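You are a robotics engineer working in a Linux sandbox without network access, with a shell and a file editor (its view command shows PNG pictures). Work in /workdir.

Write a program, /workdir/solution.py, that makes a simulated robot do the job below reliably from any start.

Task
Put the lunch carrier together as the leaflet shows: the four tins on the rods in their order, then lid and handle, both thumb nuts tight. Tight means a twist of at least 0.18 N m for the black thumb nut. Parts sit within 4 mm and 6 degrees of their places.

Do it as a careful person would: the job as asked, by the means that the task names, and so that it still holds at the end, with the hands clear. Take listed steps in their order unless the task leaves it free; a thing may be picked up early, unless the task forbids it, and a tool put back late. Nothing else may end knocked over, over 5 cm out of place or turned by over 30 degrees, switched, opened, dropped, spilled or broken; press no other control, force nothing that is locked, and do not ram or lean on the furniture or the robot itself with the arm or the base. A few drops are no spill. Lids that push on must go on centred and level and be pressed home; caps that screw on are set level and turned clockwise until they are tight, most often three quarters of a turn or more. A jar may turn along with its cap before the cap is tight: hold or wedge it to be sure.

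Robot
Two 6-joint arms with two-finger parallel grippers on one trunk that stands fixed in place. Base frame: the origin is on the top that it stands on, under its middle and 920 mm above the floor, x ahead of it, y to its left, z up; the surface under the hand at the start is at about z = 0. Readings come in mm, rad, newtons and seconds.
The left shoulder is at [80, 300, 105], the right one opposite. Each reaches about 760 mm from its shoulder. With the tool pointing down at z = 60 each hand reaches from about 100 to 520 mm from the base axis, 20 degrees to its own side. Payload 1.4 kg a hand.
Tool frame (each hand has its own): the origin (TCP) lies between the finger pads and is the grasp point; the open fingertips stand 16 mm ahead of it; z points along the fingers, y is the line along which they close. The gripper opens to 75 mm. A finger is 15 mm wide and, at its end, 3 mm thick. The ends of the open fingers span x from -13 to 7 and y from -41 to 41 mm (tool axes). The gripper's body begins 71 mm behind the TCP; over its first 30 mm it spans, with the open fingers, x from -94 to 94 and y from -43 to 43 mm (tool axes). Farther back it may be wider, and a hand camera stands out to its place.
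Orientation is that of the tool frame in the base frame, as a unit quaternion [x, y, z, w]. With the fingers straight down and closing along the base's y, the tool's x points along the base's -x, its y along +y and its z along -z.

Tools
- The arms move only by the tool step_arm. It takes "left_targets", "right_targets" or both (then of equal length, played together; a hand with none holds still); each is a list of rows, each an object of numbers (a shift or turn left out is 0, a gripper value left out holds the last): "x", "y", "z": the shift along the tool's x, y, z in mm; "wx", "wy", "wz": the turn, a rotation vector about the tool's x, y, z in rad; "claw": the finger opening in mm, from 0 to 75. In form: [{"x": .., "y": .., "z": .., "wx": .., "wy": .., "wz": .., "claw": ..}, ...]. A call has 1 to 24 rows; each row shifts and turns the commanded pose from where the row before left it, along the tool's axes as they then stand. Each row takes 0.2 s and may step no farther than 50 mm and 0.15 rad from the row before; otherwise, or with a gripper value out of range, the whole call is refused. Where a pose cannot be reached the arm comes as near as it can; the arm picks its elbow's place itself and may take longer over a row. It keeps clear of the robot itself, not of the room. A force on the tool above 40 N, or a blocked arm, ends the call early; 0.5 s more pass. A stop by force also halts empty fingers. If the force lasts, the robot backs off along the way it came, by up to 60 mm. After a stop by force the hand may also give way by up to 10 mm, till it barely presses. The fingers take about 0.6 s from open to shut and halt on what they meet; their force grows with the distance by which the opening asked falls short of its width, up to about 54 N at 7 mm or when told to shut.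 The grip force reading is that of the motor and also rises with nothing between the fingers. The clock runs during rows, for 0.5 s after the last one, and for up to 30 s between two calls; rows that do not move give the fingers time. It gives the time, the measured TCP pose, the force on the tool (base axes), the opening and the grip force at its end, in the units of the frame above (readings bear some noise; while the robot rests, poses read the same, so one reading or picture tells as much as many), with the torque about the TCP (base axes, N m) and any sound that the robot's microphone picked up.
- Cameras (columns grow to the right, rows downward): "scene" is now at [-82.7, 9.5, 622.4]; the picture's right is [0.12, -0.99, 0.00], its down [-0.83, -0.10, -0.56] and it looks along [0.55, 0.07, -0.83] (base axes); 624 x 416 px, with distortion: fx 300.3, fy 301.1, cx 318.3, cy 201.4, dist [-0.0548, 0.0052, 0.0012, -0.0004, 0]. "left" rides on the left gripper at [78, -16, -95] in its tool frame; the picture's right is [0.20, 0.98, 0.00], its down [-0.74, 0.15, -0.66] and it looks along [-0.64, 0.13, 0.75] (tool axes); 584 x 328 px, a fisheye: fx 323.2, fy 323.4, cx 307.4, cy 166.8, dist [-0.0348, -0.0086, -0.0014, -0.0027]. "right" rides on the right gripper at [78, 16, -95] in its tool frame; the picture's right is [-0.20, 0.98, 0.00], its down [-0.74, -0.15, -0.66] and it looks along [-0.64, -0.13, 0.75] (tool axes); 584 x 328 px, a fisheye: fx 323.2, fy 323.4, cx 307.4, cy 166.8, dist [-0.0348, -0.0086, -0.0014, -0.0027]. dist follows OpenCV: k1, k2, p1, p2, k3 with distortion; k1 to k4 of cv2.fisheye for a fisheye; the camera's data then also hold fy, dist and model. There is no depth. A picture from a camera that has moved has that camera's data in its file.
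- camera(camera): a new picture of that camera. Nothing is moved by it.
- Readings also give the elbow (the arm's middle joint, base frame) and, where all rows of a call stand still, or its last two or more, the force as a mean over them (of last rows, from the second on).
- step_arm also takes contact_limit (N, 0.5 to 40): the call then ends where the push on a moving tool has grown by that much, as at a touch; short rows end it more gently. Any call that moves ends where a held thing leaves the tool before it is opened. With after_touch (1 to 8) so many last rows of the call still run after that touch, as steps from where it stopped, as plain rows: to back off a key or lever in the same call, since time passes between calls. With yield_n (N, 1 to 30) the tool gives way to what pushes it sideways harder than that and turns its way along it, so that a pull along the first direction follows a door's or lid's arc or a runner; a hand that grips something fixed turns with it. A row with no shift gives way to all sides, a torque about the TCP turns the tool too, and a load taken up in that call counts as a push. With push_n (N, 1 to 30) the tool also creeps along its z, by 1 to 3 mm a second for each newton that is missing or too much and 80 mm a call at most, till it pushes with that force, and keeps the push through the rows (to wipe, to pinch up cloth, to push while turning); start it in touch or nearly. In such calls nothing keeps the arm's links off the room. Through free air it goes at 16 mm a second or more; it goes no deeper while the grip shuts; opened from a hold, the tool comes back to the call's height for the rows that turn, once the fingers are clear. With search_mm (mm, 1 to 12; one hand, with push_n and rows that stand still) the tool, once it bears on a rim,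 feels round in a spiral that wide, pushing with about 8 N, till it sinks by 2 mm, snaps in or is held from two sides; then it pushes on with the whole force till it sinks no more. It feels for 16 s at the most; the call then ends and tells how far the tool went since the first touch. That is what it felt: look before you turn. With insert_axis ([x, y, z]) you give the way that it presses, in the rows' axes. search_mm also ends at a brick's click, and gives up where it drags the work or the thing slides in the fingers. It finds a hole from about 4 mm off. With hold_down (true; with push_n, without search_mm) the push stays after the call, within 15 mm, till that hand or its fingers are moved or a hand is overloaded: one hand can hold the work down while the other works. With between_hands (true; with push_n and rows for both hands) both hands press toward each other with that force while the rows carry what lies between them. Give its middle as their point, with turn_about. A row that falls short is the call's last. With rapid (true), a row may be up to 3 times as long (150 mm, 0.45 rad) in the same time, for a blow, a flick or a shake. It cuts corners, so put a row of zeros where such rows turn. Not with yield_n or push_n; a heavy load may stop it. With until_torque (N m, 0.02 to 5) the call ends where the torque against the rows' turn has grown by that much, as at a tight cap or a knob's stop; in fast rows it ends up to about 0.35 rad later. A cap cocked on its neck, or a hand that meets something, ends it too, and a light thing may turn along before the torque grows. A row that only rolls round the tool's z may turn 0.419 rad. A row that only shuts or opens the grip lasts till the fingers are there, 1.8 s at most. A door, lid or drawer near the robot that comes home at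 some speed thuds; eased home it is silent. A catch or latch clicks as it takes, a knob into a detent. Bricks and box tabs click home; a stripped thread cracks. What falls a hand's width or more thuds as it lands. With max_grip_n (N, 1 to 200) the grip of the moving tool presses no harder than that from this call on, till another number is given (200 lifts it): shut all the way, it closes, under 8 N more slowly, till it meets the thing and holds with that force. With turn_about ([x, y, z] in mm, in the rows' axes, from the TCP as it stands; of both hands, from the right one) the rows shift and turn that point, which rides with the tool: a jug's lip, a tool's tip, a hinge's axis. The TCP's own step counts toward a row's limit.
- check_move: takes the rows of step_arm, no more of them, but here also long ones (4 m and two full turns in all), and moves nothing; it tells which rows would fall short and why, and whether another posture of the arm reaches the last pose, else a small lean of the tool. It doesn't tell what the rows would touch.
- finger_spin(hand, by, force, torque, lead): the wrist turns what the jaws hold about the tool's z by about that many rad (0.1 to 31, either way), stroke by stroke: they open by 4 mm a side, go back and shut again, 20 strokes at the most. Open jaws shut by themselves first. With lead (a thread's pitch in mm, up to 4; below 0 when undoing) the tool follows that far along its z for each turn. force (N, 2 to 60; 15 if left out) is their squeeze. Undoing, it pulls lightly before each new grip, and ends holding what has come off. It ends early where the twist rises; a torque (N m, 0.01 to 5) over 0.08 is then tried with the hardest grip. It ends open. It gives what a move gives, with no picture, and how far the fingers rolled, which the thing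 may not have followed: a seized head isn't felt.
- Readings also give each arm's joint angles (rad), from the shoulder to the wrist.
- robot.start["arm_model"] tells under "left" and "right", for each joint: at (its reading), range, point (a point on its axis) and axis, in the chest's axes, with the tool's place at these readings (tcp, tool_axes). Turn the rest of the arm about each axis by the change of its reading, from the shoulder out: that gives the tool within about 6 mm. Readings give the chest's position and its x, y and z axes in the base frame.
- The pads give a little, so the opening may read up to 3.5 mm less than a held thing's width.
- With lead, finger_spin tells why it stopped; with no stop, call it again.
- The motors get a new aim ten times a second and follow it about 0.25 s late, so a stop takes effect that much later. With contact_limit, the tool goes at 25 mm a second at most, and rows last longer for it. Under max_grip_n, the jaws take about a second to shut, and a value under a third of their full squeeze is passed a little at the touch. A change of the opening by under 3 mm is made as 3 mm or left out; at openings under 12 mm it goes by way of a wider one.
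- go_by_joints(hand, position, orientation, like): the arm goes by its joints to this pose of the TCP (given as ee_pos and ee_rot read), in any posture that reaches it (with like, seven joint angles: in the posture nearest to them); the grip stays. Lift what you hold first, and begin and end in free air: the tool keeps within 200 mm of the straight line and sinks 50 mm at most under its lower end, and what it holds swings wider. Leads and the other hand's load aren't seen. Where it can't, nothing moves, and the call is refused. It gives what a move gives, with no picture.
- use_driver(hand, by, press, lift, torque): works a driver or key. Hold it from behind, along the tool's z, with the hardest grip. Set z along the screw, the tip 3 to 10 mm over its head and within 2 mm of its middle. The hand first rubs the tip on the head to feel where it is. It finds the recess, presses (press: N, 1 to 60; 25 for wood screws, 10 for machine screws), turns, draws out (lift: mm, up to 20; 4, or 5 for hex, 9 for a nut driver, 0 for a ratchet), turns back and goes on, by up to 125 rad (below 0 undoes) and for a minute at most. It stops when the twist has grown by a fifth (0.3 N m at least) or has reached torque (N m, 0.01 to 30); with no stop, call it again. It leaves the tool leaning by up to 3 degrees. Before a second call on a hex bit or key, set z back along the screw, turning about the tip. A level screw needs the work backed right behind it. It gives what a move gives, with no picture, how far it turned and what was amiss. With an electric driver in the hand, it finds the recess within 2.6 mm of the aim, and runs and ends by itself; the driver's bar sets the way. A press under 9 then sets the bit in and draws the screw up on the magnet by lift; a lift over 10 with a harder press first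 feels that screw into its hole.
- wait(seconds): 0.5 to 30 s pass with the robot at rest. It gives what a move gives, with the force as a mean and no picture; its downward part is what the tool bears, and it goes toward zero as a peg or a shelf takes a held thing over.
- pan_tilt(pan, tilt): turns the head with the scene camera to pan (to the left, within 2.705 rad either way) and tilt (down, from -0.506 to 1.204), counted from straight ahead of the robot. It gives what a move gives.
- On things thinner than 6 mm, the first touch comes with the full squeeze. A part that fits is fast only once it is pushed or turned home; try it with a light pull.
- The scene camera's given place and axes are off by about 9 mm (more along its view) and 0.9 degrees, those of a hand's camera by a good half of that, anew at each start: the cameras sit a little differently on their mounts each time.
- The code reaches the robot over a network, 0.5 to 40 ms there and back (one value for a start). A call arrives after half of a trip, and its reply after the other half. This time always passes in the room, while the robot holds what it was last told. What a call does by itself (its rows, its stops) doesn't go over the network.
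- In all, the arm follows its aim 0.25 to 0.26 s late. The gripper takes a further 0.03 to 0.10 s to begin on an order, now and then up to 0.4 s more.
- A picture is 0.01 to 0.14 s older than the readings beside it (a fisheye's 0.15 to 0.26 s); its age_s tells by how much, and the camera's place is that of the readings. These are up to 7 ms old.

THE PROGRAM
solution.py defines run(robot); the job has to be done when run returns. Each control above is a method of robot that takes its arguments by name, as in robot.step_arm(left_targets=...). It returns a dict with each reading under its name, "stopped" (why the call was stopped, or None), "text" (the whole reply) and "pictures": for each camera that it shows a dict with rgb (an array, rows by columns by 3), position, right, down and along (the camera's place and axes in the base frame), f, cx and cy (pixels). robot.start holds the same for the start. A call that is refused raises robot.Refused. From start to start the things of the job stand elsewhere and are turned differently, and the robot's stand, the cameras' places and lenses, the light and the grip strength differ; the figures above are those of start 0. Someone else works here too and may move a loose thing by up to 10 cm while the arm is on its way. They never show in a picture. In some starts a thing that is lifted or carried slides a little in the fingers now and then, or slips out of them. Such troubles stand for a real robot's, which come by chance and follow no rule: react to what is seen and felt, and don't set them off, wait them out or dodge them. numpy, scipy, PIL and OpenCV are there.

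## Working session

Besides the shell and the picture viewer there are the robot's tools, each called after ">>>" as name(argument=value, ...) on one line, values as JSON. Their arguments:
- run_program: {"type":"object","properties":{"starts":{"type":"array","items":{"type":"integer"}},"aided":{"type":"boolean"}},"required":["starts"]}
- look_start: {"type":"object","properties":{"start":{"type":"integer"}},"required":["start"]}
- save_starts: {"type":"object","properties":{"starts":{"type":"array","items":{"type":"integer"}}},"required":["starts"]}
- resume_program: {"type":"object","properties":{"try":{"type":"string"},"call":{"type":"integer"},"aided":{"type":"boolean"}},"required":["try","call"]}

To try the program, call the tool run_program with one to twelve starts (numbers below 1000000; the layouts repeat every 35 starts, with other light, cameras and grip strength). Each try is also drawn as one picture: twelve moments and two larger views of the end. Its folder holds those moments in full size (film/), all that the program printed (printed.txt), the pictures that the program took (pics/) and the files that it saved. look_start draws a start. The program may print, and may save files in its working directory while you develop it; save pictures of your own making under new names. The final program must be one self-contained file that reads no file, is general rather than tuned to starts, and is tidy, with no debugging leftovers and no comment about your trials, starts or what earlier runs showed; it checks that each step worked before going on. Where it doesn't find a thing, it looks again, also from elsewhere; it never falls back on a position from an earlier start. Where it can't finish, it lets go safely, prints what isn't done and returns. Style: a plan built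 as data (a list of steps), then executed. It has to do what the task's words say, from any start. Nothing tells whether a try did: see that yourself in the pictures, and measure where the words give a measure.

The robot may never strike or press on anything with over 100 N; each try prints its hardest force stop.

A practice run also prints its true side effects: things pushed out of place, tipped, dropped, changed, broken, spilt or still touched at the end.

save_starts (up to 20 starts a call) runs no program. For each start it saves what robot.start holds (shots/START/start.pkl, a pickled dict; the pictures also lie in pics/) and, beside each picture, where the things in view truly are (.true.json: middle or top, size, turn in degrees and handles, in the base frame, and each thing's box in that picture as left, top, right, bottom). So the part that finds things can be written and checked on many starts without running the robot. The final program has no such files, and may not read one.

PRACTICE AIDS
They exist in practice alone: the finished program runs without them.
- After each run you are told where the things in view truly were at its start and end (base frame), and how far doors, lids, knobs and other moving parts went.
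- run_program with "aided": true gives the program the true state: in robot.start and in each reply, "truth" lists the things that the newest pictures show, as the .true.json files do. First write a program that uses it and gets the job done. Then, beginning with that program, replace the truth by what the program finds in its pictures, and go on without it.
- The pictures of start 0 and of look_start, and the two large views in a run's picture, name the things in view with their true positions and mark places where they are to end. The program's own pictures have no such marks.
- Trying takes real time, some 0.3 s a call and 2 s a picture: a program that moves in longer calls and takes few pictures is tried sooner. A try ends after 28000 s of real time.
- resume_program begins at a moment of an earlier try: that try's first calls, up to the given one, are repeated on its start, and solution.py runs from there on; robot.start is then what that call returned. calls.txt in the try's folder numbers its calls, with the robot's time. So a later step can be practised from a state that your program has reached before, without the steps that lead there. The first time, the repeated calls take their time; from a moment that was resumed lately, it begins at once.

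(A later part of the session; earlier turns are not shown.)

View /workdir/runs/028_start90/film.png

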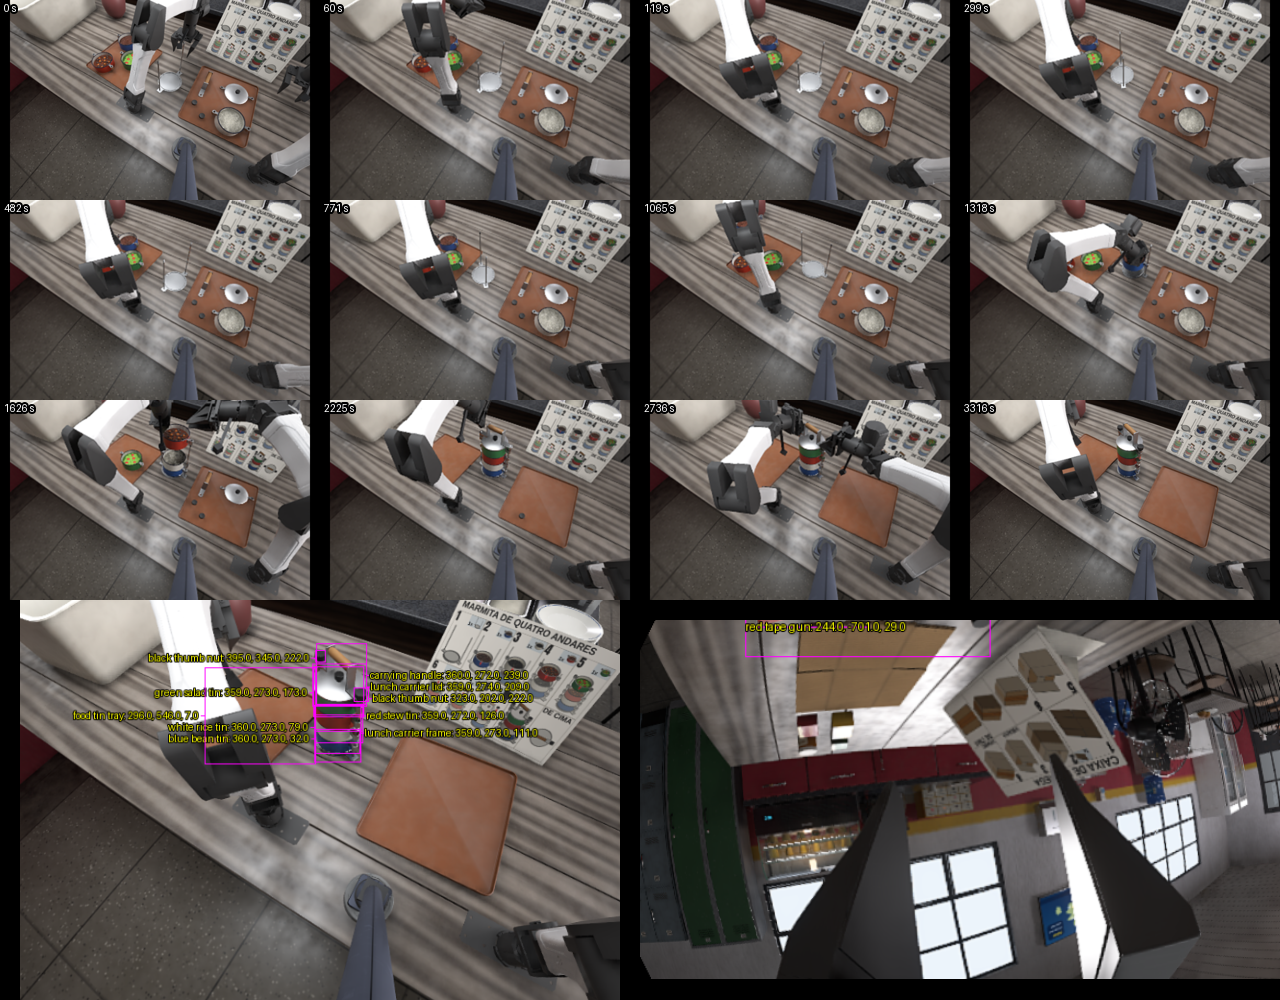

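```bash
cd /workdir; sed -n 1,75p runs/028_start90/printed.txt | cut -c1-260
```

```text
Done: find the parts
== checkpoint 64 find the parts t=136 real=325 cpu=51 mem=377
   fit#0 [67] frame (284.7 223.9 0.3 yaw 165.39 tilt 0.29) moved [-0.2  0.2 -0.7] [ 1.  -1.4 -0. ] sup 0.00 0.74 0.69  
   fit#1 [70] frame (285.4 223.7 0.3 yaw 165.37 tilt 0.40) moved [-0.   0.1 -0. ] [ 0.7 -0.2 -0. ] sup 0.00 0.78 0.75  
   fit#2 [141] carrier (302.8 287.0 1.5 yaw -143.58 tilt 0.00) moved [ 0.  -0.   7.2] [ 1.9 -7.8  1.1] sup 0.73 0.73 0.73  
   fit#3 [141] blue tin (404.3 605.9 4.1 yaw 87.06 tilt 0.00) moved [-0.   0.   0.1] [-0.5  0.8 -0.1] sup 0.69 0.59 0.65  
   fit#4 [141] blue tin (403.9 605.5 4.1 yaw 87.01 tilt 0.57) moved [-0.3  0.5  0.1] [-0.9  0.3 -0. ] sup 0.68 0.59 0.64  
   fit#5 [141] white tin (211.8 -125.5 4.8 yaw 90.12 tilt 0.00) moved [-0. -0.  0.] [-0.  -0.1  0.2] sup 0.74 0.66 0.70  
   fit#6 [141] white tin (211.8 -125.6 4.8 yaw 90.13 tilt 0.07) moved [-0.  -0.1  0. ] [ 0.  -0.1  0.2] sup 0.74 0.66 0.70  
   fit#7 [141] red tin (188.5 621.6 4.7 yaw 83.56 tilt 0.00) moved [-0.  -0.  -0.1] [-0.1 -0.3  0.5] sup 0.70 0.62 0.67  
   fit#8 [141] red tin (188.7 621.2 5.2 yaw 83.61 tilt 0.18) moved [-0.1 -0.1 -0. ] [ 0.  -0.6  0.9] sup 0.71 0.62 0.68  
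   fit#9 [141] green tin (286.9 483.6 4.3 yaw 85.50 tilt 0.00) moved [0.  0.  0.1] [-0.  0.  0.] sup 0.68 0.62 0.65  
   fit#10 [141] green tin (286.8 483.6 4.4 yaw 85.49 tilt 0.20) moved [0.  0.2 0.1] [-0.2  0.1  0.1] sup 0.68 0.62 0.66  
   fit#11 [141] lid (391.4 -116.2 4.2 yaw 95.85 tilt 0.00) moved [-0. -0. -0.] [-0.2  0.1  0. ] sup 0.85 0.66 0.77  
   fit#12 [141] lid (391.7 -116.2 3.9 yaw 95.86 tilt 0.49) moved [ 0.  -0.5 -0. ] [ 0.1  0.1 -0.2] sup 0.85 0.66 0.77  
   fit#13 [141] handle (367.9 47.9 3.6 yaw 2.80 tilt 0.00) moved [-0.  -0.  -0.1] [ 0.2 -0.1 -0.3] sup 0.75 0.71 0.72  
   fit#14 [141] handle (367.9 47.7 3.5 yaw 2.79 tilt 0.42) moved [-0.4 -0.1 -0.1] [ 0.3 -0.3 -0.5] sup 0.75 0.72 0.72  
   fit#15 [141] first nut (227.3 53.8 4.0 yaw 0.00 tilt 0.00) moved [-0.  0.  0.] [-0.4 -0.2  0.1] sup 0.79 0.76 0.79  
   fit#16 [141] second nut (181.0 -6.3 4.1 yaw 0.00 tilt 0.00) moved [-0.  0.  0.] [0.2 0.1 0. ] sup 0.73 0.39 0.71  
   fit#17 [141] tray (291.4 548.6 -1.7 yaw 85.72 tilt 0.00) moved [0.  0.  0.2] [-0.1  0.5 -0.6] sup 0.89 0.00 0.89  
   fit#18 [141] tray (307.9 -60.7 -0.8 yaw 92.85 tilt 0.00) moved [ 0. -0. -0.] [-0.1 -0.9  0. ] sup 0.87 0.00 0.87  
   fit#19 [143] frame (305.3 287.3 1.5 yaw -144.39 tilt 0.28) moved [ 0.3  0.  -0.8] [2.5 0.3 0. ] sup 0.00 0.78 0.73  
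   fit#20 [146] frame (306.7 288.4 1.5 yaw -144.35 tilt 0.38) moved [0. 0. 0.] [1.3 1.  0. ] sup 0.00 0.79 0.76  
   fit#21 [218] carrier (300.1 203.2 1.4 yaw 161.72 tilt 0.00) moved [-0.   0.  -0.3] [-3.5  2.4 -0.1] sup 0.78 0.72 0.75  
   fit#22 [218] blue tin (404.4 605.7 4.1 yaw 86.99 tilt 0.00) moved [-0.   0.  -0.1] [ 0.1 -0.2  0. ] sup 0.69 0.59 0.65  
   fit#23 [218] blue tin (404.0 605.1 4.3 yaw 86.93 tilt 0.59) moved [-0.4  0.4 -0.1] [-0.3 -0.8  0.2] sup 0.69 0.59 0.65  
   fit#24 [218] white tin (211.9 -125.6 5.0 yaw 90.11 tilt 0.00) moved [ 0. -0. -0.] [ 0.1 -0.1  0.2] sup 0.73 0.63 0.69  
   fit#25 [218] white tin (211.9 -125.5 5.1 yaw 90.11 tilt 0.11) moved [ 0.1 -0.  -0. ] [0.1 0.  0.3] sup 0.73 0.64 0.69  
   fit#26 [218] red tin (188.7 621.4 4.9 yaw 83.62 tilt 0.00) moved [-0.   0.   0.1] [ 0.2 -0.1  0.2] sup 0.71 0.61 0.68  
   fit#27 [218] red tin (188.7 621.2 5.1 yaw 83.65 tilt 0.14) moved [-0.1  0.   0.1] [ 0.2 -0.4  0.4] sup 0.71 0.61 0.67  
   fit#28 [218] green tin (286.9 483.8 4.4 yaw 85.39 tilt 0.00) moved [ 0.   0.  -0.1] [-0.   0.2  0.1] sup 0.68 0.62 0.65  
   fit#29 [218] green tin (286.7 483.8 4.5 yaw 85.38 tilt 0.29) moved [ 0.   0.3 -0.1] [-0.2  0.2  0.2] sup 0.67 0.62 0.65  
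   fit#30 [218] lid (391.3 -116.2 4.3 yaw 95.86 tilt 0.00) moved [ 0. -0.  0.] [-0.2  0.1  0.1] sup 0.84 0.66 0.76  
   fit#31 [218] lid (391.5 -116.1 4.0 yaw 95.88 tilt 0.45) moved [ 0.1 -0.4  0. ] [ 0.1  0.1 -0.1] sup 0.85 0.66 0.76  
   fit#32 [218] handle (368.2 48.0 3.8 yaw 2.90 tilt 0.00) moved [-0.   0.   0.1] [0.3 0.1 0.1] sup 0.74 0.71 0.71  
   fit#33 [218] handle (368.2 47.9 3.8 yaw 2.89 tilt 0.48) moved [-0.4  0.3  0.1] [ 0.3 -0.1  0.1] sup 0.74 0.72 0.72  
   fit#34 [218] first nut (227.8 53.9 4.5 yaw 0.00 tilt 0.00) moved [-0.  0.  0.] [0.5 0.1 0.5] sup 0.78 0.75 0.78  
   fit#35 [218] second nut (180.8 -6.8 4.4 yaw -0.00 tilt 0.00) moved [-0.  0. -0.] [-0.2 -0.5  0.3] sup 0.73 0.39 0.71  
   fit#36 [218] tray (291.4 548.5 -1.9 yaw 85.64 tilt 0.00) moved [ 0.   0.  -0.1] [ 0.  -0.2 -0.2] sup 0.90 0.00 0.89  
   fit#37 [218] tray (308.0 -60.3 -0.7 yaw 92.89 tilt 0.00) moved [ 0. -0.  0.] [0.1 0.4 0.2] sup 0.87 0.00 0.87  
   fit#38 [221] frame (300.3 202.7 1.4 yaw 161.43 tilt 0.25) moved [-0.1  0.2 -0.3] [ 0.2 -0.5  0. ] sup 0.00 0.69 0.65  
   fit#39 [224] frame (300.4 202.8 1.4 yaw 161.52 tilt 0.36) moved [-0.   0.1  0.1] [ 0.1  0.1 -0. ] sup 0.00 0.73 0.71  
   fit#40 [295] carrier (306.5 281.7 1.8 yaw -139.08 tilt 0.00) moved [ 0.  -0.   5.7] [ 4.5 -8.2  0.6] sup 0.71 0.72 0.72  
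   fit#41 [295] blue tin (404.5 605.9 4.2 yaw 87.08 tilt 0.00) moved [-0.   0.   0.1] [0.  0.2 0.1] sup 0.70 0.57 0.65  
   fit#42 [295] blue tin (404.1 605.4 4.4 yaw 87.01 tilt 0.49) moved [-0.3  0.4  0. ] [-0.3 -0.3  0.2] sup 0.69 0.57 0.64  
   fit#43 [295] white tin (211.8 -125.5 5.0 yaw 90.09 tilt 0.00) moved [ 0. -0. -0.] [-0.1  0.1 -0. ] sup 0.72 0.65 0.69  
   fit#44 [295] white tin (211.8 -125.3 5.1 yaw 90.09 tilt 0.15) moved [ 0.1 -0.  -0. ] [-0.1  0.3  0.1] sup 0.72 0.65 0.69  
   fit#45 [295] red tin (188.9 621.1 5.0 yaw 83.71 tilt 0.00) moved [-0.  -0.   0.1] [ 0.3 -0.3  0.1] sup 0.70 0.60 0.67  
   fit#46 [295] red tin (189.2 620.7 5.2 yaw 83.75 tilt 0.32) moved [-0.2 -0.2  0.1] [ 0.5 -0.7  0.3] sup 0.71 0.60 0.68  
   fit#47 [295] green tin (287.2 483.6 4.5 yaw 85.46 tilt 0.00) moved [0.  0.  0.1] [ 0.4 -0.2  0.1] sup 0.68 0.61 0.66  
   fit#48 [295] green tin (287.0 483.6 4.8 yaw 85.44 tilt 0.46) moved [-0.   0.5  0.1] [ 0.1 -0.2  0.4] sup 0.68 0.62 0.66  
   fit#49 [295] lid (391.5 -116.3 4.1 yaw 95.88 tilt 0.00) moved [ 0. -0.  0.] [ 0.3 -0.2 -0.2] sup 0.84 0.66 0.76  
   fit#50 [295] lid (391.9 -116.3 3.7 yaw 95.92 tilt 0.71) moved [ 0.1 -0.7  0.1] [ 0.7 -0.1 -0.5] sup 0.85 0.66 0.76  
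   fit#51 [295] handle (368.1 48.0 4.0 yaw 2.84 tilt 0.00) moved [-0.  -0.  -0.1] [-0.1 -0.1  0.2] sup 0.74 0.72 0.72  
   fit#52 [295] handle (368.1 47.7 4.1 yaw 2.83 tilt 0.35) moved [-0.3 -0.1 -0.1] [-0.  -0.3  0.3] sup 0.75 0.72 0.72  
   fit#53 [295] first nut (228.0 53.9 4.6 yaw -0.00 tilt 0.00) moved [-0.  0. -0.] [0.2 0.  0.2] sup 0.78 0.75 0.78  
   fit#54 [295] second nut (181.2 -6.4 4.7 yaw -0.00 tilt 0.00) moved [-0.  0. -0.] [0.4 0.4 0.2] sup 0.72 0.41 0.70  
   fit#55 [295] tray (291.6 548.6 -2.0 yaw 85.74 tilt 0.00) moved [0.  0.  0.1] [ 0.2  0.2 -0. ] sup 0.89 0.00 0.89  
   fit#56 [295] tray (308.1 -60.3 -0.6 yaw 92.86 tilt 0.00) moved [ 0. -0. -0.] [0.1 0.  0.1] sup 0.87 0.00 0.86  
   [297] ['right hand out of reach, approached as far as the arm can: row 5 (row 5: the arm would meet the other arm; short by 4.0 mm and 0.0 rad)', 'the right forearm leant on something, up to 5 N']
Could not stand the frame within reach of both hands: the right arm stopped on its way: out of reach
   [298] ['the right forearm leant on something, up to 5 N']
   [299] ['the right forearm leant on something, up to 6 N']
   [300] ['right hand out of reach, approached as far as the arm can: row 4 (row 4: the arm would meet the other arm; short by 9.0 mm and 0.035 rad)', 'the right forearm leant on something, up to 9 N']
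Could not stand the frame within reach of both hands: the right arm stopped on its way: out of reach
   [301] ['the right forearm leant on something, up to 4 N']
   fit#57 [366] carrier (306.3 281.7 1.9 yaw -139.04 tilt 0.00) moved [-0. -0.  0.] [-0.2  0.   0. ] sup 0.73 0.73 0.73  
   fit#58 [366] blue tin (404.6 605.8 4.1 yaw 86.98 tilt 0.00) moved [-0.   0.  -0.1] [ 0.2 -0.2 -0.1] sup 0.68 0.58 0.64  
   fit#59 [366] blue tin (404.3 605.4 4.1 yaw 86.94 tilt 0.48) moved [-0.3  0.4 -0.1] [-0.1 -0.6 -0.1] sup 0.68 0.57 0.64  
   fit#60 [366] white tin (211.9 -125.4 4.9 yaw 90.05 tilt 0.00) moved [ 0. -0. -0.] [ 0.1  0.1 -0. ] sup 0.74 0.64 0.70  
   fit#61 [366] white tin (212.1 -125.4 4.9 yaw 90.05 tilt 0.19) moved [-0.  -0.2 -0. ] [ 0.3  0.1 -0.1] sup 0.74 0.64 0.70  
   fit#62 [366] red tin (189.0 621.3 5.3 yaw 83.67 tilt 0.00) moved [-0.  0. -0.] [0.1 0.2 0.2] sup 0.70 0.61 0.67  
   fit#63 [366] red tin (189.0 621.1 5.5 yaw 83.71 tilt 0.18) moved [-0.2  0.1  0. ] [ 0.1 -0.1  0.5] sup 0.70 0.61 0.67  
   fit#64 [366] green tin (287.1 483.5 4.6 yaw 85.43 tilt 0.00) moved [ 0.  0. -0.] [-0.1 -0.1  0.1] sup 0.68 0.62 0.65  
   fit#65 [366] green tin (286.8 483.6 4.7 yaw 85.42 tilt 0.39) moved [ 0.1  0.4 -0. ] [-0.4  0.1  0.2] sup 0.68 0.62 0.65  
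```

```bash
cd /workdir; cat dev/cl.py; for s in 15 30 32; do echo == $s; awk '/checkpoint.*handle on/{f=1} f{print} /Done: start the left/{exit}' runs/028_start$s/printed.txt | cut -c1-200 | head -48; done
```

```text
# cl.py run first last hand : call log
from wrap import *
run,a,b,hn=sys.argv[1],int(sys.argv[2]),int(sys.argv[3]),sys.argv[4]
import glob,re
d='/workdir/runs/'+run
L=load(d+'/log.pkl')['log']
cks=sorted(int(re.findall(r'ck_(\d+)',f)[0]) for f in glob.glob(d+'/ck_*.pkl'))
cell=load(d+'/ck_%d.pkl'%cks[-1]); h=[x for x in cell.hands if x.name[0]==hn][0]
for i,(n,name,kw,r,st) in enumerate(L):
    if a<=n<=b:
        if name=='camera':
            tt=[(t['name'][-5:],t['centre'],t['yaw'],t['tilt']) for t in r.get('truth') or [] if any(w in t['name'] for w in sys.argv[5:])]
            print(n,'cam',kw['camera'][0],str(tt).replace('.0','') if tt else ''); continue
        if not any(k.startswith(h.name) for k in kw): continue
        now=h.tool(h.true(h.reading(r))); w=h.tool(h.true(st[h.name][1]))
        print(n,kw.get(h.name+'_targets'),'at',now[:3,3].round(1),'az %.0f'%(math.atan2(now[1,2],now[0,2])/DEG),'miss',(now-w)[:3,3].round(1),'F',np.round(r[h.name+'_force']).astype(int),'Tz',r[h.name+'_torque'][2],'o',r[h.name+'_opening'],(r['stopped'] or '')[:30])
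== 15
== checkpoint 661 put the handle on the rods t=1454 real=2134 cpu=204 mem=664
   fit#92 [664] second nut (325.7 -64.0 12.3 yaw 0.00 tilt 0.04) moved [-0.  0. -0.] [12.1 25.9  8.1] sup 0.26 0.04 0.20 NO 
Could not start the left nut: the second nut is not where it was
   fit#93 [731] carrier (340.7 119.2 -0.1 yaw 85.83 tilt 0.00) moved [0.  0.  0.1] [ 0.6 -1.3 -0.9] sup 0.51 0.47 0.49  
   fit#94 [731] first nut (249.4 -131.7 3.6 yaw 0.00 tilt 0.00) moved [0. 0. 0.] [ 0.2  0.2 -0.2] sup 0.76 0.74 0.75  
   fit#95 [731] second nut (312.6 -90.8 4.6 yaw 0.00 tilt 0.00) moved [-0. -0. -0.] [-1.1 -0.8  0.4] sup 0.03 0.03 0.03 NO 
   fit#96 [731] tray (340.3 430.5 -0.7 yaw 83.55 tilt 0.00) moved [-0.  -0.   0.1] [-0.9  0.4  0.4] sup 0.80 0.00 0.79  
   fit#97 [731] tray (352.0 -223.5 -0.2 yaw 73.62 tilt 0.00) moved [-0.  0. -0.] [0.1 0.3 0.5] sup 0.85 0.00 0.84  
   fit#98 [734] first nut (252.1 -132.9 3.8 yaw -0.00 tilt 0.02) moved [-0. -0. -0.] [ 2.6 -1.2  0.2] sup 0.46 0.34 0.43 NO 
Could not start the left nut: the first nut is not where it was
   fit#99 [801] carrier (340.8 119.2 -0.4 yaw 85.83 tilt 0.00) moved [0. 0. 0.] [ 0.   0.  -0.3] sup 0.51 0.46 0.48  
   fit#100 [801] first nut (249.1 -131.8 3.5 yaw 0.00 tilt 0.00) moved [0. 0. 0.] [-0.3 -0.1 -0.1] sup 0.76 0.74 0.76  
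   fit#101 [801] second nut (308.3 -175.0 3.7 yaw 0.00 tilt 0.00) moved [0. 0. 0.] [-0.1 -0.1 -0.2] sup 0.78 0.60 0.77  
   fit#102 [801] tray (340.3 430.5 -0.4 yaw 83.56 tilt 0.00) moved [-0. -0.  0.] [-0.1  0.   0.3] sup 0.79 0.00 0.79  
   fit#103 [801] tray (351.9 -223.7 -0.2 yaw 73.60 tilt 0.00) moved [-0.  0. -0.] [-0.1 -0.2 -0. ] sup 0.85 0.00 0.84  
   fit#104 [804] first nut (249.3 -132.4 3.7 yaw 0.00 tilt 0.06) moved [-0.  -0.1  0. ] [ 0.2 -0.7  0.3] sup 0.46 0.45 0.46  
   fit#105 [808] first nut (250.7 -131.9 4.1 yaw 0.00 tilt 0.20) moved [ 0.  -0.1  0. ] [1.4 0.5 0.2] sup 0.48 0.47 0.48  
   fit#106 [826] first nut (349.5 199.8 235.8 yaw -12.36 tilt 0.75) moved [ 0.5 -0.3 -0. ] [ 4.1 -0.3 -0.6] sup 0.47 0.48 0.47  [ 0.5 -2.8 11.8]
   fit#106 [826] frame (339.7 119.8 2.0 yaw 85.03 tilt 0.00) moved [-0.   0.  -0.8] [-1.1  0.5  2.3] sup 0.35 0.52 0.47  
   fit#107 [835] first nut (346.6 199.3 230.4 yaw -12.79 tilt 0.19) moved [ 0.1 -0.1 -0. ] [0.2 0.4 0. ] sup 0.49 0.48 0.48  [-0.1 -0.2  6. ]
   fit#107 [835] frame (339.4 119.7 2.5 yaw 84.99 tilt 0.00) moved [-0.  0. -0.] [-0.2 -0.1  0.5] sup 0.50 0.54 0.53  
Done: start the left nut
== 30
== checkpoint 568 put the handle on the rods t=1197 real=1774 cpu=143 mem=651
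   fit#67 [570] second nut (255.4 -144.9 4.2 yaw 0.00 tilt 0.02) moved [ 0. -0. -0.] [-0.5 -0.5  0.2] sup 0.47 0.39 0.45 NO 
Could not start the left nut: the second nut is not where it was
   fit#68 [637] carrier (392.1 97.7 0.9 yaw 90.59 tilt 0.00) moved [0.  0.  0.5] [ 0.1 -0.8 -1.3] sup 0.59 0.50 0.55  
   fit#69 [637] first nut (223.3 -214.3 3.8 yaw -0.00 tilt 0.00) moved [ 0.  0. -0.] [-0.2 -0.1 -0.1] sup 0.86 0.81 0.86  
   fit#70 [637] second nut (255.7 -144.4 3.8 yaw 0.00 tilt 0.00) moved [ 0.  0. -0.] [-0.2  0.  -0.2] sup 0.83 0.79 0.83  
   fit#71 [637] tray (360.4 -236.7 -1.5 yaw 106.18 tilt 0.00) moved [-0.  -0.   0.1] [-0.1  0.  -0.3] sup 0.94 0.00 0.93  
   fit#72 [637] tray (351.4 437.7 -0.9 yaw 98.71 tilt 0.00) moved [ 0. -0. -0.] [-0.2  0.4 -0.1] sup 0.91 0.00 0.90  
   fit#73 [640] second nut (256.2 -144.4 3.1 yaw 0.00 tilt 0.15) moved [ 0.  -0.1  0. ] [ 0.6 -0.  -0.7] sup 0.69 0.17 0.57  
   fit#74 [643] second nut (257.9 -144.0 3.0 yaw -0.01 tilt 0.45) moved [ 0.  -0.3 -0. ] [1.6 0.4 0.1] sup 0.70 0.22 0.59  
   [644] ["left hand out of reach, approached as far as the arm can: row 2 (row 2: the arm would meet the robot's body; short by 5.0 mm and 0.0 rad)"]
Could not start the left nut: the hand met something on its way to the second nut
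   fit#75 [711] carrier (392.2 97.3 0.8 yaw 90.59 tilt 0.00) moved [0. 0. 0.] [ 0.1 -0.4 -0.1] sup 0.59 0.50 0.55  
   fit#76 [711] first nut (223.2 -214.1 3.8 yaw -0.00 tilt 0.00) moved [ 0.  0. -0.] [-0.2  0.2 -0. ] sup 0.85 0.81 0.85  
   fit#77 [711] second nut (255.6 -144.2 3.7 yaw 0.00 tilt 0.00) moved [ 0.  0. -0.] [-2.4 -0.5  0.2] sup 0.83 0.79 0.83  
   fit#78 [711] tray (360.3 -236.5 -1.5 yaw 106.14 tilt 0.00) moved [-0. -0. -0.] [-0.1  0.1  0. ] sup 0.94 0.00 0.94  
   fit#79 [711] tray (351.3 437.6 -1.0 yaw 98.72 tilt 0.00) moved [ 0. -0.  0.] [-0.  -0.1 -0.1] sup 0.91 0.00 0.90  
   fit#80 [715] second nut (257.1 -145.5 4.1 yaw -0.00 tilt 0.06) moved [ 0.1 -0.  -0. ] [ 1.5 -1.3  0.5] sup 0.47 0.41 0.45  
   fit#81 [718] second nut (256.3 -145.8 4.1 yaw 0.01 tilt 0.17) moved [ 0.1 -0.   0. ] [-0.9 -0.2 -0.1] sup 0.46 0.46 0.46  
   fit#82 [737] second nut (391.1 177.1 239.6 yaw -12.84 tilt 0.63) moved [-0.  -0.4  0. ] [-0.4 -0.   0.7] sup 0.40 0.59 0.47  [-2.   0.8 15.5]
   fit#82 [737] frame (392.1 99.1 2.0 yaw 90.10 tilt 0.00) moved [ 0.   0.  -0.5] [-0.1  1.7  1.2] sup 0.00 0.53 0.52  
   fit#83 [745] second nut (392.1 177.9 231.5 yaw -12.86 tilt 0.58) moved [-0.   0.4 -0. ] [ 0.  -0.9 -0.4] sup 0.40 0.64 0.49  [-0.7 -0.7  7.4]
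   fit#83 [745] frame (393.0 98.6 2.1 yaw 91.16 tilt 0.00) moved [0.  0.  1.1] [ 0.9 -0.5  0. ] sup 0.00 0.48 0.47  
Done: start the left nut
== 32
== checkpoint 563 put the handle on the rods t=1204 real=1852 cpu=174 mem=627
   fit#78 [567] second nut (272.7 -155.3 -3.4 yaw -0.00 tilt 0.03) moved [ 0. -0. -0.] [-26.1 -11.4  -7.1] sup 0.05 0.00 0.05 NO 
Could not start the left nut: the second nut is not where it was
   fit#79 [634] carrier (315.8 37.7 0.8 yaw 129.56 tilt 0.00) moved [0.  0.  0.8] [-0.5 -0.3 -1.1] sup 0.56 0.54 0.55  
   fit#80 [634] first nut (251.3 -204.2 3.6 yaw -0.00 tilt 0.00) moved [ 0.  0. -0.] [-0.1  0.  -0.2] sup 0.83 0.77 0.83  
   fit#81 [634] second nut (299.8 -145.7 3.9 yaw -0.00 tilt 0.00) moved [0. 0. 0.] [ 1.  -1.8  0.2] sup 0.03 0.02 0.03 NO 
   fit#82 [634] tray (378.6 -258.3 -0.8 yaw 92.64 tilt 0.00) moved [ 0. -0. -0.] [-0.3 -0.1  0.4] sup 0.90 0.00 0.90  
   fit#83 [634] tray (410.6 380.9 -0.9 yaw 74.85 tilt 0.00) moved [ 0. -0. -0.] [0.1 0.4 0.3] sup 0.90 0.00 0.89  
Could not start the left nut: nothing of the second nut is in view
   fit#84 [696] carrier (315.9 37.8 0.5 yaw 129.54 tilt 0.00) moved [0.  0.  0.8] [-0.5 -0.3 -1.3] sup 0.55 0.52 0.53  
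   fit#85 [696] first nut (251.4 -204.2 3.6 yaw -0.00 tilt 0.00) moved [ 0. -0. -0.] [ 0.1 -0.   0.1] sup 0.82 0.79 0.82  
   fit#86 [696] second nut (299.0 -144.4 3.7 yaw -0.00 tilt 0.00) moved [ 0.  0. -0.] [ 0.1 -0.5 -0. ] sup 0.03 0.02 0.03 NO 
   fit#87 [696] tray (378.9 -258.2 -1.1 yaw 92.67 tilt 0.00) moved [ 0. -0.  0.] [ 0.4  0.  -0.2] sup 0.90 0.00 0.90  
   fit#88 [696] tray (410.7 380.7 -1.0 yaw 74.86 tilt 0.00) moved [ 0. -0.  0.] [ 0.2 -0.3 -0.1] sup 0.90 0.00 0.89  
   fit#89 [698] first nut (252.4 -203.4 4.4 yaw 0.00 tilt 0.07) moved [0.1 0.  0. ] [1.  0.8 0.8] sup 0.49 0.54 0.50  
   fit#90 [701] first nut (251.8 -202.8 4.8 yaw 0.01 tilt 0.17) moved [0.1 0.  0. ] [-0.5  0.6  0.1] sup 0.52 0.59 0.54  
   fit#91 [719] first nut (266.6 99.2 239.6 yaw 34.98 tilt 3.10) moved [-0.5 -2.8  0. ] [ 1.2  0.7 -0.7] sup 0.42 0.45 0.43  [-1.5 -1.7 15.9]
   fit#91 [719] frame (314.8 37.3 1.7 yaw 129.20 tilt 0.00) moved [ 0.   0.  -0.3] [-1.  -0.5  1.1] sup 0.76 0.53 0.60  
   fit#92 [729] first nut (262.9 98.9 230.1 yaw 35.40 tilt 3.48) moved [1.1 3.5 0. ] [-2.3 -1.1 -0.8] sup 0.45 0.53 0.48  [1.3 1.6 6.9]
   fit#92 [729] frame (315.5 37.0 1.2 yaw 129.21 tilt 0.00) moved [-0.  0.  0.] [ 0.7 -0.3 -0.5] sup 0.73 0.52 0.59  
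Done: start the left nut
```

```bash
cd /workdir; cat src/50_fit.py; cat src/40_shapes.py | sed -n 60,126p
```

```text
# ---------------------------------------------------------------- fitting shapes to the edges in pictures

@dataclass(eq=False)
class Thing:
    name: str
    shape: Shape
    pose: np.ndarray
    support: tuple = (0., 0.)     # the share of its body's and of its ends' edges that the last fit found
    seen: float = 0.              # the same for all its edges together


FINGER = [Solid([(x, y, z) for z, xs, thick in layers for x in xs for y in (0, thick)]) for layers in (
    ((16, (-6, 6), 3), (0, (-20, 7), 5.5), (-14, (-31, 8), 8.5)),
    ((-14, (-31, 8), 8.5), (-55, (-93, 10), 27), (-70, (-93, 10), 27)))]
PALM = [block((-95, 11), (-50, 50), (-88, -55)), block((-74, -14), (-30, 30), (-200, -88))]
CAMERA_SPREAD = np.r_[[0.12 * DEG] * 3, [0.8] * 3]


def hand_solids(tool, opening):
    """(pose, solid) for the two fingers and the palm."""
    fingers = [tool @ np.diag([1., side, 1, 1]) @ shift(y=opening / 2) for side in (1, -1)]
    return [(pose, solid) for pose in fingers for solid in FINGER] + [(tool, solid) for solid in PALM]


def seen_edges(shot, thing, things):
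    """The thing's edge points in the shot, unhidden: (their indices, places, pixels, normals in the picture)."""
    eye, edges = shot.pose[:3, 3], thing.shape.edges
    points, tangents = carry(thing.pose, edges[:, :3]), edges[:, 3:6] @ thing.pose[:3, :3].T
    across = np.cross(tangents, unit(points - eye))
    points = points + edges[:, 6:] * (unit(across) + edges[:, 6:] * np.cross(unit(across), tangents)
                                      / dot(points - eye, np.cross(tangents, unit(across)))[:, None])
    pixels = shot.project(points)
    index = np.flatnonzero((pixels > 4).all(1) & (pixels < np.array(shot.rgb.shape[1::-1]) - 5).all(1)
                           & (norm(across) > 0.2))
    screens = [(pose, solid, 2.) for pose, solid in shot.hands()]
    screens += [(other.pose, solid, -0.4) for other in things for solid in other.shape.solids]
    for pose, solid, grown in screens:
        local = carry(inverse(pose), np.vstack([eye, points[index]]))
        index = index[~solid.hides(local[0], local[1:], grown)]
    along = unit(shot.project(points[index] + 0.1 * tangents[index]) - pixels[index])
    return index, points[index], pixels[index], along[:, ::-1] * [1, -1]


def sampled(image, pixels):
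    pixels = pixels.astype(np.float32)
    return cv2.remap(image, pixels[..., 0], pixels[..., 1], cv2.INTER_LINEAR, borderMode=cv2.BORDER_REPLICATE)


def edge_candidates(shot, pixels, normals, reach):
    """The best few edges along each normal: their offsets in pixels and their strengths from 0 to 1."""
    offsets = np.arange(-reach, reach + 0.1, 0.5)
    tangents = normals[:, None, ::-1] * [1, -1]
    spots = pixels[:, None] + offsets[:, None] * normals[:, None]
    by_x, by_y = [sum(sampled(image, spots + side * tangents) for side in (-1.3, 0, 1.3)) / 3 for image in shot.gradients()]
    across = norm(by_x * normals[:, None, :1] + by_y * normals[:, None, 1:])
    aligned = across ** 2 / (norm(by_x) ** 2 + norm(by_y) ** 2 + 1e-9)
    before, here, after = across[:, :-2], across[:, 1:-1], across[:, 2:]
    strength = (here > before) * (here >= after) * here ** 2 / (here ** 2 + 0.035 ** 2) * aligned[:, 1:-1] ** 3
    offset = offsets[1:-1] + 0.25 * (after - before) / np.maximum(2 * here - before - after, 1e-9)
    best = np.argsort(-strength, 1)[:, :3 + int(reach // 4)]
    strength = np.take_along_axis(strength, best, 1)
    return np.where(strength > 0, np.take_along_axis(offset, best, 1), 0), strength


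def fit(shots, loose, things, reaches=(8, 4, 3), camera_trust=None):
    """Move the things in `loose` (thing: spread of its pose) till their edges lie on those in the shots.

    Each camera may shift too, as far as camera_trust (the inverse covariance of all their poses) allows.
    `things` are all that can hide an edge."""
    movers = list(loose) + shots
    start = [mover.pose for mover in movers]
    prior = np.diag(np.concatenate(list(loose.values()) + [CAMERA_SPREAD] * len(shots)) ** -2.)
    if camera_trust is not None:
        prior[6 * len(loose):, 6 * len(loose):] = camera_trust
    for reach in reaches:
        slopes, offsets, strengths, owners = [], [], [], []
        for s, shot in enumerate(shots, len(loose)):
            for t, thing in enumerate(loose):
                index, points, pixels, normals = seen_edges(shot, thing, things)
                if not len(index):
                    continue
                by_shift = dot(shot.project(points + 0.1 * np.eye(3)[:, None]) - pixels, normals).T / 0.1
                slope = np.zeros((len(index), len(movers), 6))
                for k, sign in ((t, 1), (s, -1)):
                    slope[:, k] = sign * np.c_[np.cross(points - movers[k].pose[:3, 3], by_shift), by_shift]
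                offset, strength = edge_candidates(shot, pixels, normals, reach)
                slopes.append(slope.reshape(len(index), -1))
                offsets.append(offset)
                strengths.append(strength)
                owners.append(2 * t + (index >= len(thing.shape.body)))
        if not slopes:
            raise Trouble("nothing of the %s is in view" % movers[0].name)
        slopes, offsets, strengths, owners = map(np.concatenate, (slopes, offsets, strengths, owners))
        moved = np.concatenate([step_between(a, mover.pose) for a, mover in zip(start, movers)])
        step = np.zeros(len(prior))
        for blur in np.geomspace(reach / 2.5, max(0.6, reach / 10), 12):
            likely = strengths * np.exp(-0.5 * ((offsets - (slopes @ step)[:, None]) / blur) ** 2)
            likely /= likely.sum(1, keepdims=True) + 0.15
            trust = 0.3 / (blur ** 2 + 0.3)
            normal = trust * (slopes.T * likely.sum(1)) @ slopes + prior
            step = np.linalg.solve(normal, trust * slopes.T @ dot(likely, offsets) - prior @ moved)
        for mover, own in zip(movers, step.reshape(-1, 6)):
            mover.pose = nudged(mover.pose, own)
    found = (strengths * (np.abs(offsets - (slopes @ step)[:, None]) < 1)).max(1)
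    hits, counts = np.bincount(owners, found, 2 * len(loose)), np.bincount(owners, minlength=2 * len(loose)) + 5
    for thing, own_hits, own_counts in zip(loose, hits.reshape(-1, 2), counts.reshape(-1, 2)):
        thing.support, thing.seen = tuple(own_hits / own_counts), own_hits.sum() / own_counts.sum()


def paleness(shot, nut, moves):
    """How light the picture is where the black nut's middle would show after each of the moves, as a logarithm."""
    spots = carry(moves @ nut.pose, np.transpose(combinations([-6, 0, 6], [-6, 0, 6], [11, 14])))
    return np.log((sampled(shot.rgb, shot.project(spots)).mean((1, 2)) + 15) / (shot.rgb.mean() + 15))


def edge_scores(shot, thing, things, moves, first_edge=0):
    """How well each of the moves (base axes) lays the thing's edges on those in the shot, from -1 to 1."""
    index, points, _, normals = seen_edges(shot, thing, things)
    chosen = np.flatnonzero(index >= first_edge)[::1 + len(index) * len(moves) // 400000]
    if not len(chosen):
        return np.zeros(len(moves))
    x, y = normals[chosen].T
    xx, xy, yy = np.moveaxis(sampled(shot.edge_tensors(), shot.project(carry(moves, points[chosen]))), -1, 0)
    return ((xx - yy) * (x * x - y * y) + 4 * xy * x * y).sum(1) / (len(chosen) + 10)


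def other_guesses(shots, thing, things, doubtful):
    """Poses beyond the reach of a fit: the thing turned about its axis, or, if its place is doubtful, shifted."""
    guesses = []
    if thing.shape in (TIN, LID):
        turns = thing.pose @ turn(Z, np.arange(-25, 25, 0.5) * DEG) @ inverse(thing.pose)
        best = turns[np.argmax(sum(edge_scores(shot, thing, things, turns, len(thing.shape.body)) for shot in shots))]
        guesses += [best @ thing.pose] if abs(yaw_of(best)) > 2.5 * DEG else []
    if doubtful:
        shot, across = shots[-1], np.arange(-21, 22, 1.)
        shifts = shift(*shot.pose[:3, :3] @ combinations(across, across, [-12, 0, 12]))
        shifts = shifts[np.abs(shifts[:, 2, 3]) < 9]
        scores = edge_scores(shot, thing, things, shifts) - (0.15 * paleness(shot, thing, shifts) if thing.shape is NUT else 0)
        for _ in range(4):
            best = shifts[scores.argmax()]
            guesses.append(best @ thing.pose)
            scores[norm((shifts - best)[:, :3, 3] @ shot.pose[:3, :2]) < 3] = -np.inf
    return guesses


def best_fit(shots, loose, things):
    """Fit from several beginnings, and keep what finds the most edges; returns whether all is there."""
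    movers, results = list(loose) + shots, []
    expected = {thing: thing.pose for thing in loose}

    def states():
        return [vars(mover).copy() for mover in movers]

    def restore(saved):
        for mover, state in zip(movers, saved):
            vars(mover).update(state)

    def margin(thing):
        pale = paleness(shots[-1], thing, shift()[None])[0] + 0.4 if thing.shape is NUT else 0
        return thing.seen - 0.28 - 0.008 * min(norm((thing.pose - expected[thing])[:3, 3]), 12) - 0.4 * max(pale, 0)

    def attempt(reaches):
        fit(shots, loose, things, reaches)
        results.append((sum(thing.support[1] + 2 * margin(thing) for thing in loose), states()))

    def best():
        return max(results, key=lambda result: result[0])[1]

    start = states()
    for reaches in ((4, 3, 2), (9, 5, 3, 2), (20, 12, 7, 4, 2)):
        restore(start)
        attempt(reaches)
    for thing in loose:
        restore(so_far := best())
        for guess in other_guesses(shots, thing, things, margin(thing) < 0.1):
            restore(so_far)
            thing.pose = guess
            attempt((6, 3, 2))
    restore(best())
    return all(margin(thing) > 0 for thing in loose)

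def path(*corners, spacing=2.5):
    return np.vstack([line(a, b, spacing=spacing) for a, b in zip(corners, corners[1:])])


def on_both_sides(*edges):
    edges = np.vstack(edges)
    return np.vstack([edges, edges * [-1, -1, 1, -1, -1, 1, 1]])


@dataclass(eq=False)
class Shape:
    """Origin under the middle, x towards an eyelet."""
    body: np.ndarray
    ends: np.ndarray
    solids: list
    holes: np.ndarray = field(default_factory=lambda: np.zeros((1, 3)))    # where the rods go in

    def __post_init__(self):
        self.edges = np.vstack([self.body, self.ends])
        self.points = np.vstack([solid.points for solid in self.solids])
        self.radius, self.height = norm(self.points[:, :2]).max(), self.points[:, 2].max()


def eyelets(z):
    return np.array([[ROD_X, 0, z], [-ROD_X, 0, z]])


NO_EDGES = np.zeros((0, 7))
ROD_X, ROD_TOP, TRAY_FLOOR = 80., 222., 4.
TIN = Shape(
    np.vstack([ring(59.7, 50.9, tube=1.3), ring(59.8, 5.5), ring(54.5, 0), upright(59.8, 8, 47)]),
    on_both_sides(ring(8.8, 48.3, ROD_X), ring(4, 48.3, ROD_X), ring(8.8, 30.7, ROD_X), ring(4, 30.7, ROD_X),
                  upright(8.8, 32, 47, ROD_X, 1.5),
                  *[line((62, y, z), (72, y, z), spacing=2) for y in (5.7, -5.7) for z in (31.5, 47.5)]),
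    [drum(59.8, 5.5, 50), drum(54.5, 0, 5.5), block((-74, 74), (-5.7, 5.7), (31.5, 47.5))]
    + [drum(8.8, 30.7, 48.3, x) for x in (ROD_X, -ROD_X)], eyelets(30.7))
FRAME = Shape(
    np.vstack([ring(66, 6.5), ring(59.5, 8.8)]),
    on_both_sides(path((67, 12.7, 6.5), (92.5, 12.7, 6.5), (92.5, -12.7, 6.5), (67, -12.7, 6.5)),
                  upright(2.8, 8, 209, ROD_X, 4), upright(3.1, 212, 220.5, ROD_X, 1.5),
                  ring(1.9, ROD_TOP, ROD_X, spacing=0.7)),
    [drum(66, 0, 6.5), block((-92.5, 92.5), (-12.7, 12.7), (0, 6.5))]
    + [drum(2.8, 6.5, ROD_TOP, x) for x in (ROD_X, -ROD_X)])
ROD = Shape(NO_EDGES, NO_EDGES, [drum(12, 0, ROD_TOP + 6)])    # with some allowance for where it may trail
LID = Shape(
    np.vstack([ring(61.8, 9), ring(10.3, 31), ring(10.3, 20.7), upright(10.3, 22, 30)]),
    on_both_sides(ring(8.8, 14.9, ROD_X), ring(3.9, 14.9, ROD_X), ring(8.8, 6, ROD_X),
                  line((63, 5.8, 14), (72, 5.8, 14)), line((63, -5.8, 14), (72, -5.8, 14))),
    [drum(61.8, 8, 16, top_radius=20), drum(10.3, 16, 31)] + [drum(8.8, 6, 14.9, x) for x in (ROD_X, -ROD_X)], eyelets(6))
HANDLE = Shape(
    line((-30, 0, 53), (30, 0, 53), 9.9),
    on_both_sides(ring(11.6, 7.1, ROD_X), ring(4, 7.1, ROD_X),
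                  path((74, 12, 6.2), (40.5, 12, 6.2), (40.5, 12, 63), (40.5, -12, 63), (40.5, -12, 6.2), (74, -12, 6.2))),
    [block((-40, 40), (-7, 7), (46, 60))] + [block((39 * side, 41 * side), (-12, 12), (0, 63)) for side in (1, -1)]
    + [block((41 * side, 88 * side), (-9, 9), (0, 6)) for side in (1, -1)], eyelets(0))
NUT = Shape(
    np.vstack([ring(13.5, 18), ring(13.5, 8.5), upright(13.5, 10, 17, spacing=1.5)]),
    np.vstack([ring(8.5, 1), upright(8.5, 2, 8, spacing=1.5)]),
    [drum(13.5, 8.5, 18), drum(8.5, 0, 8.5)])
TRAY = Shape(
    on_both_sides(line((164, -158, 14.5), (164, 158, 14.5), spacing=8),
                  line((-144, 178.5, 14.5), (144, 178.5, 14.5), spacing=8)),
    NO_EDGES,
    [block((-164, 164), (-178, 178), (0, TRAY_FLOOR))]
    + [block((156 * side, 163 * side), (-178, 178), (0, 14)) for side in (1, -1)]
    + [block((-164, 164), (170 * side, 177 * side), (0, 14)) for side in (1, -1)])
```

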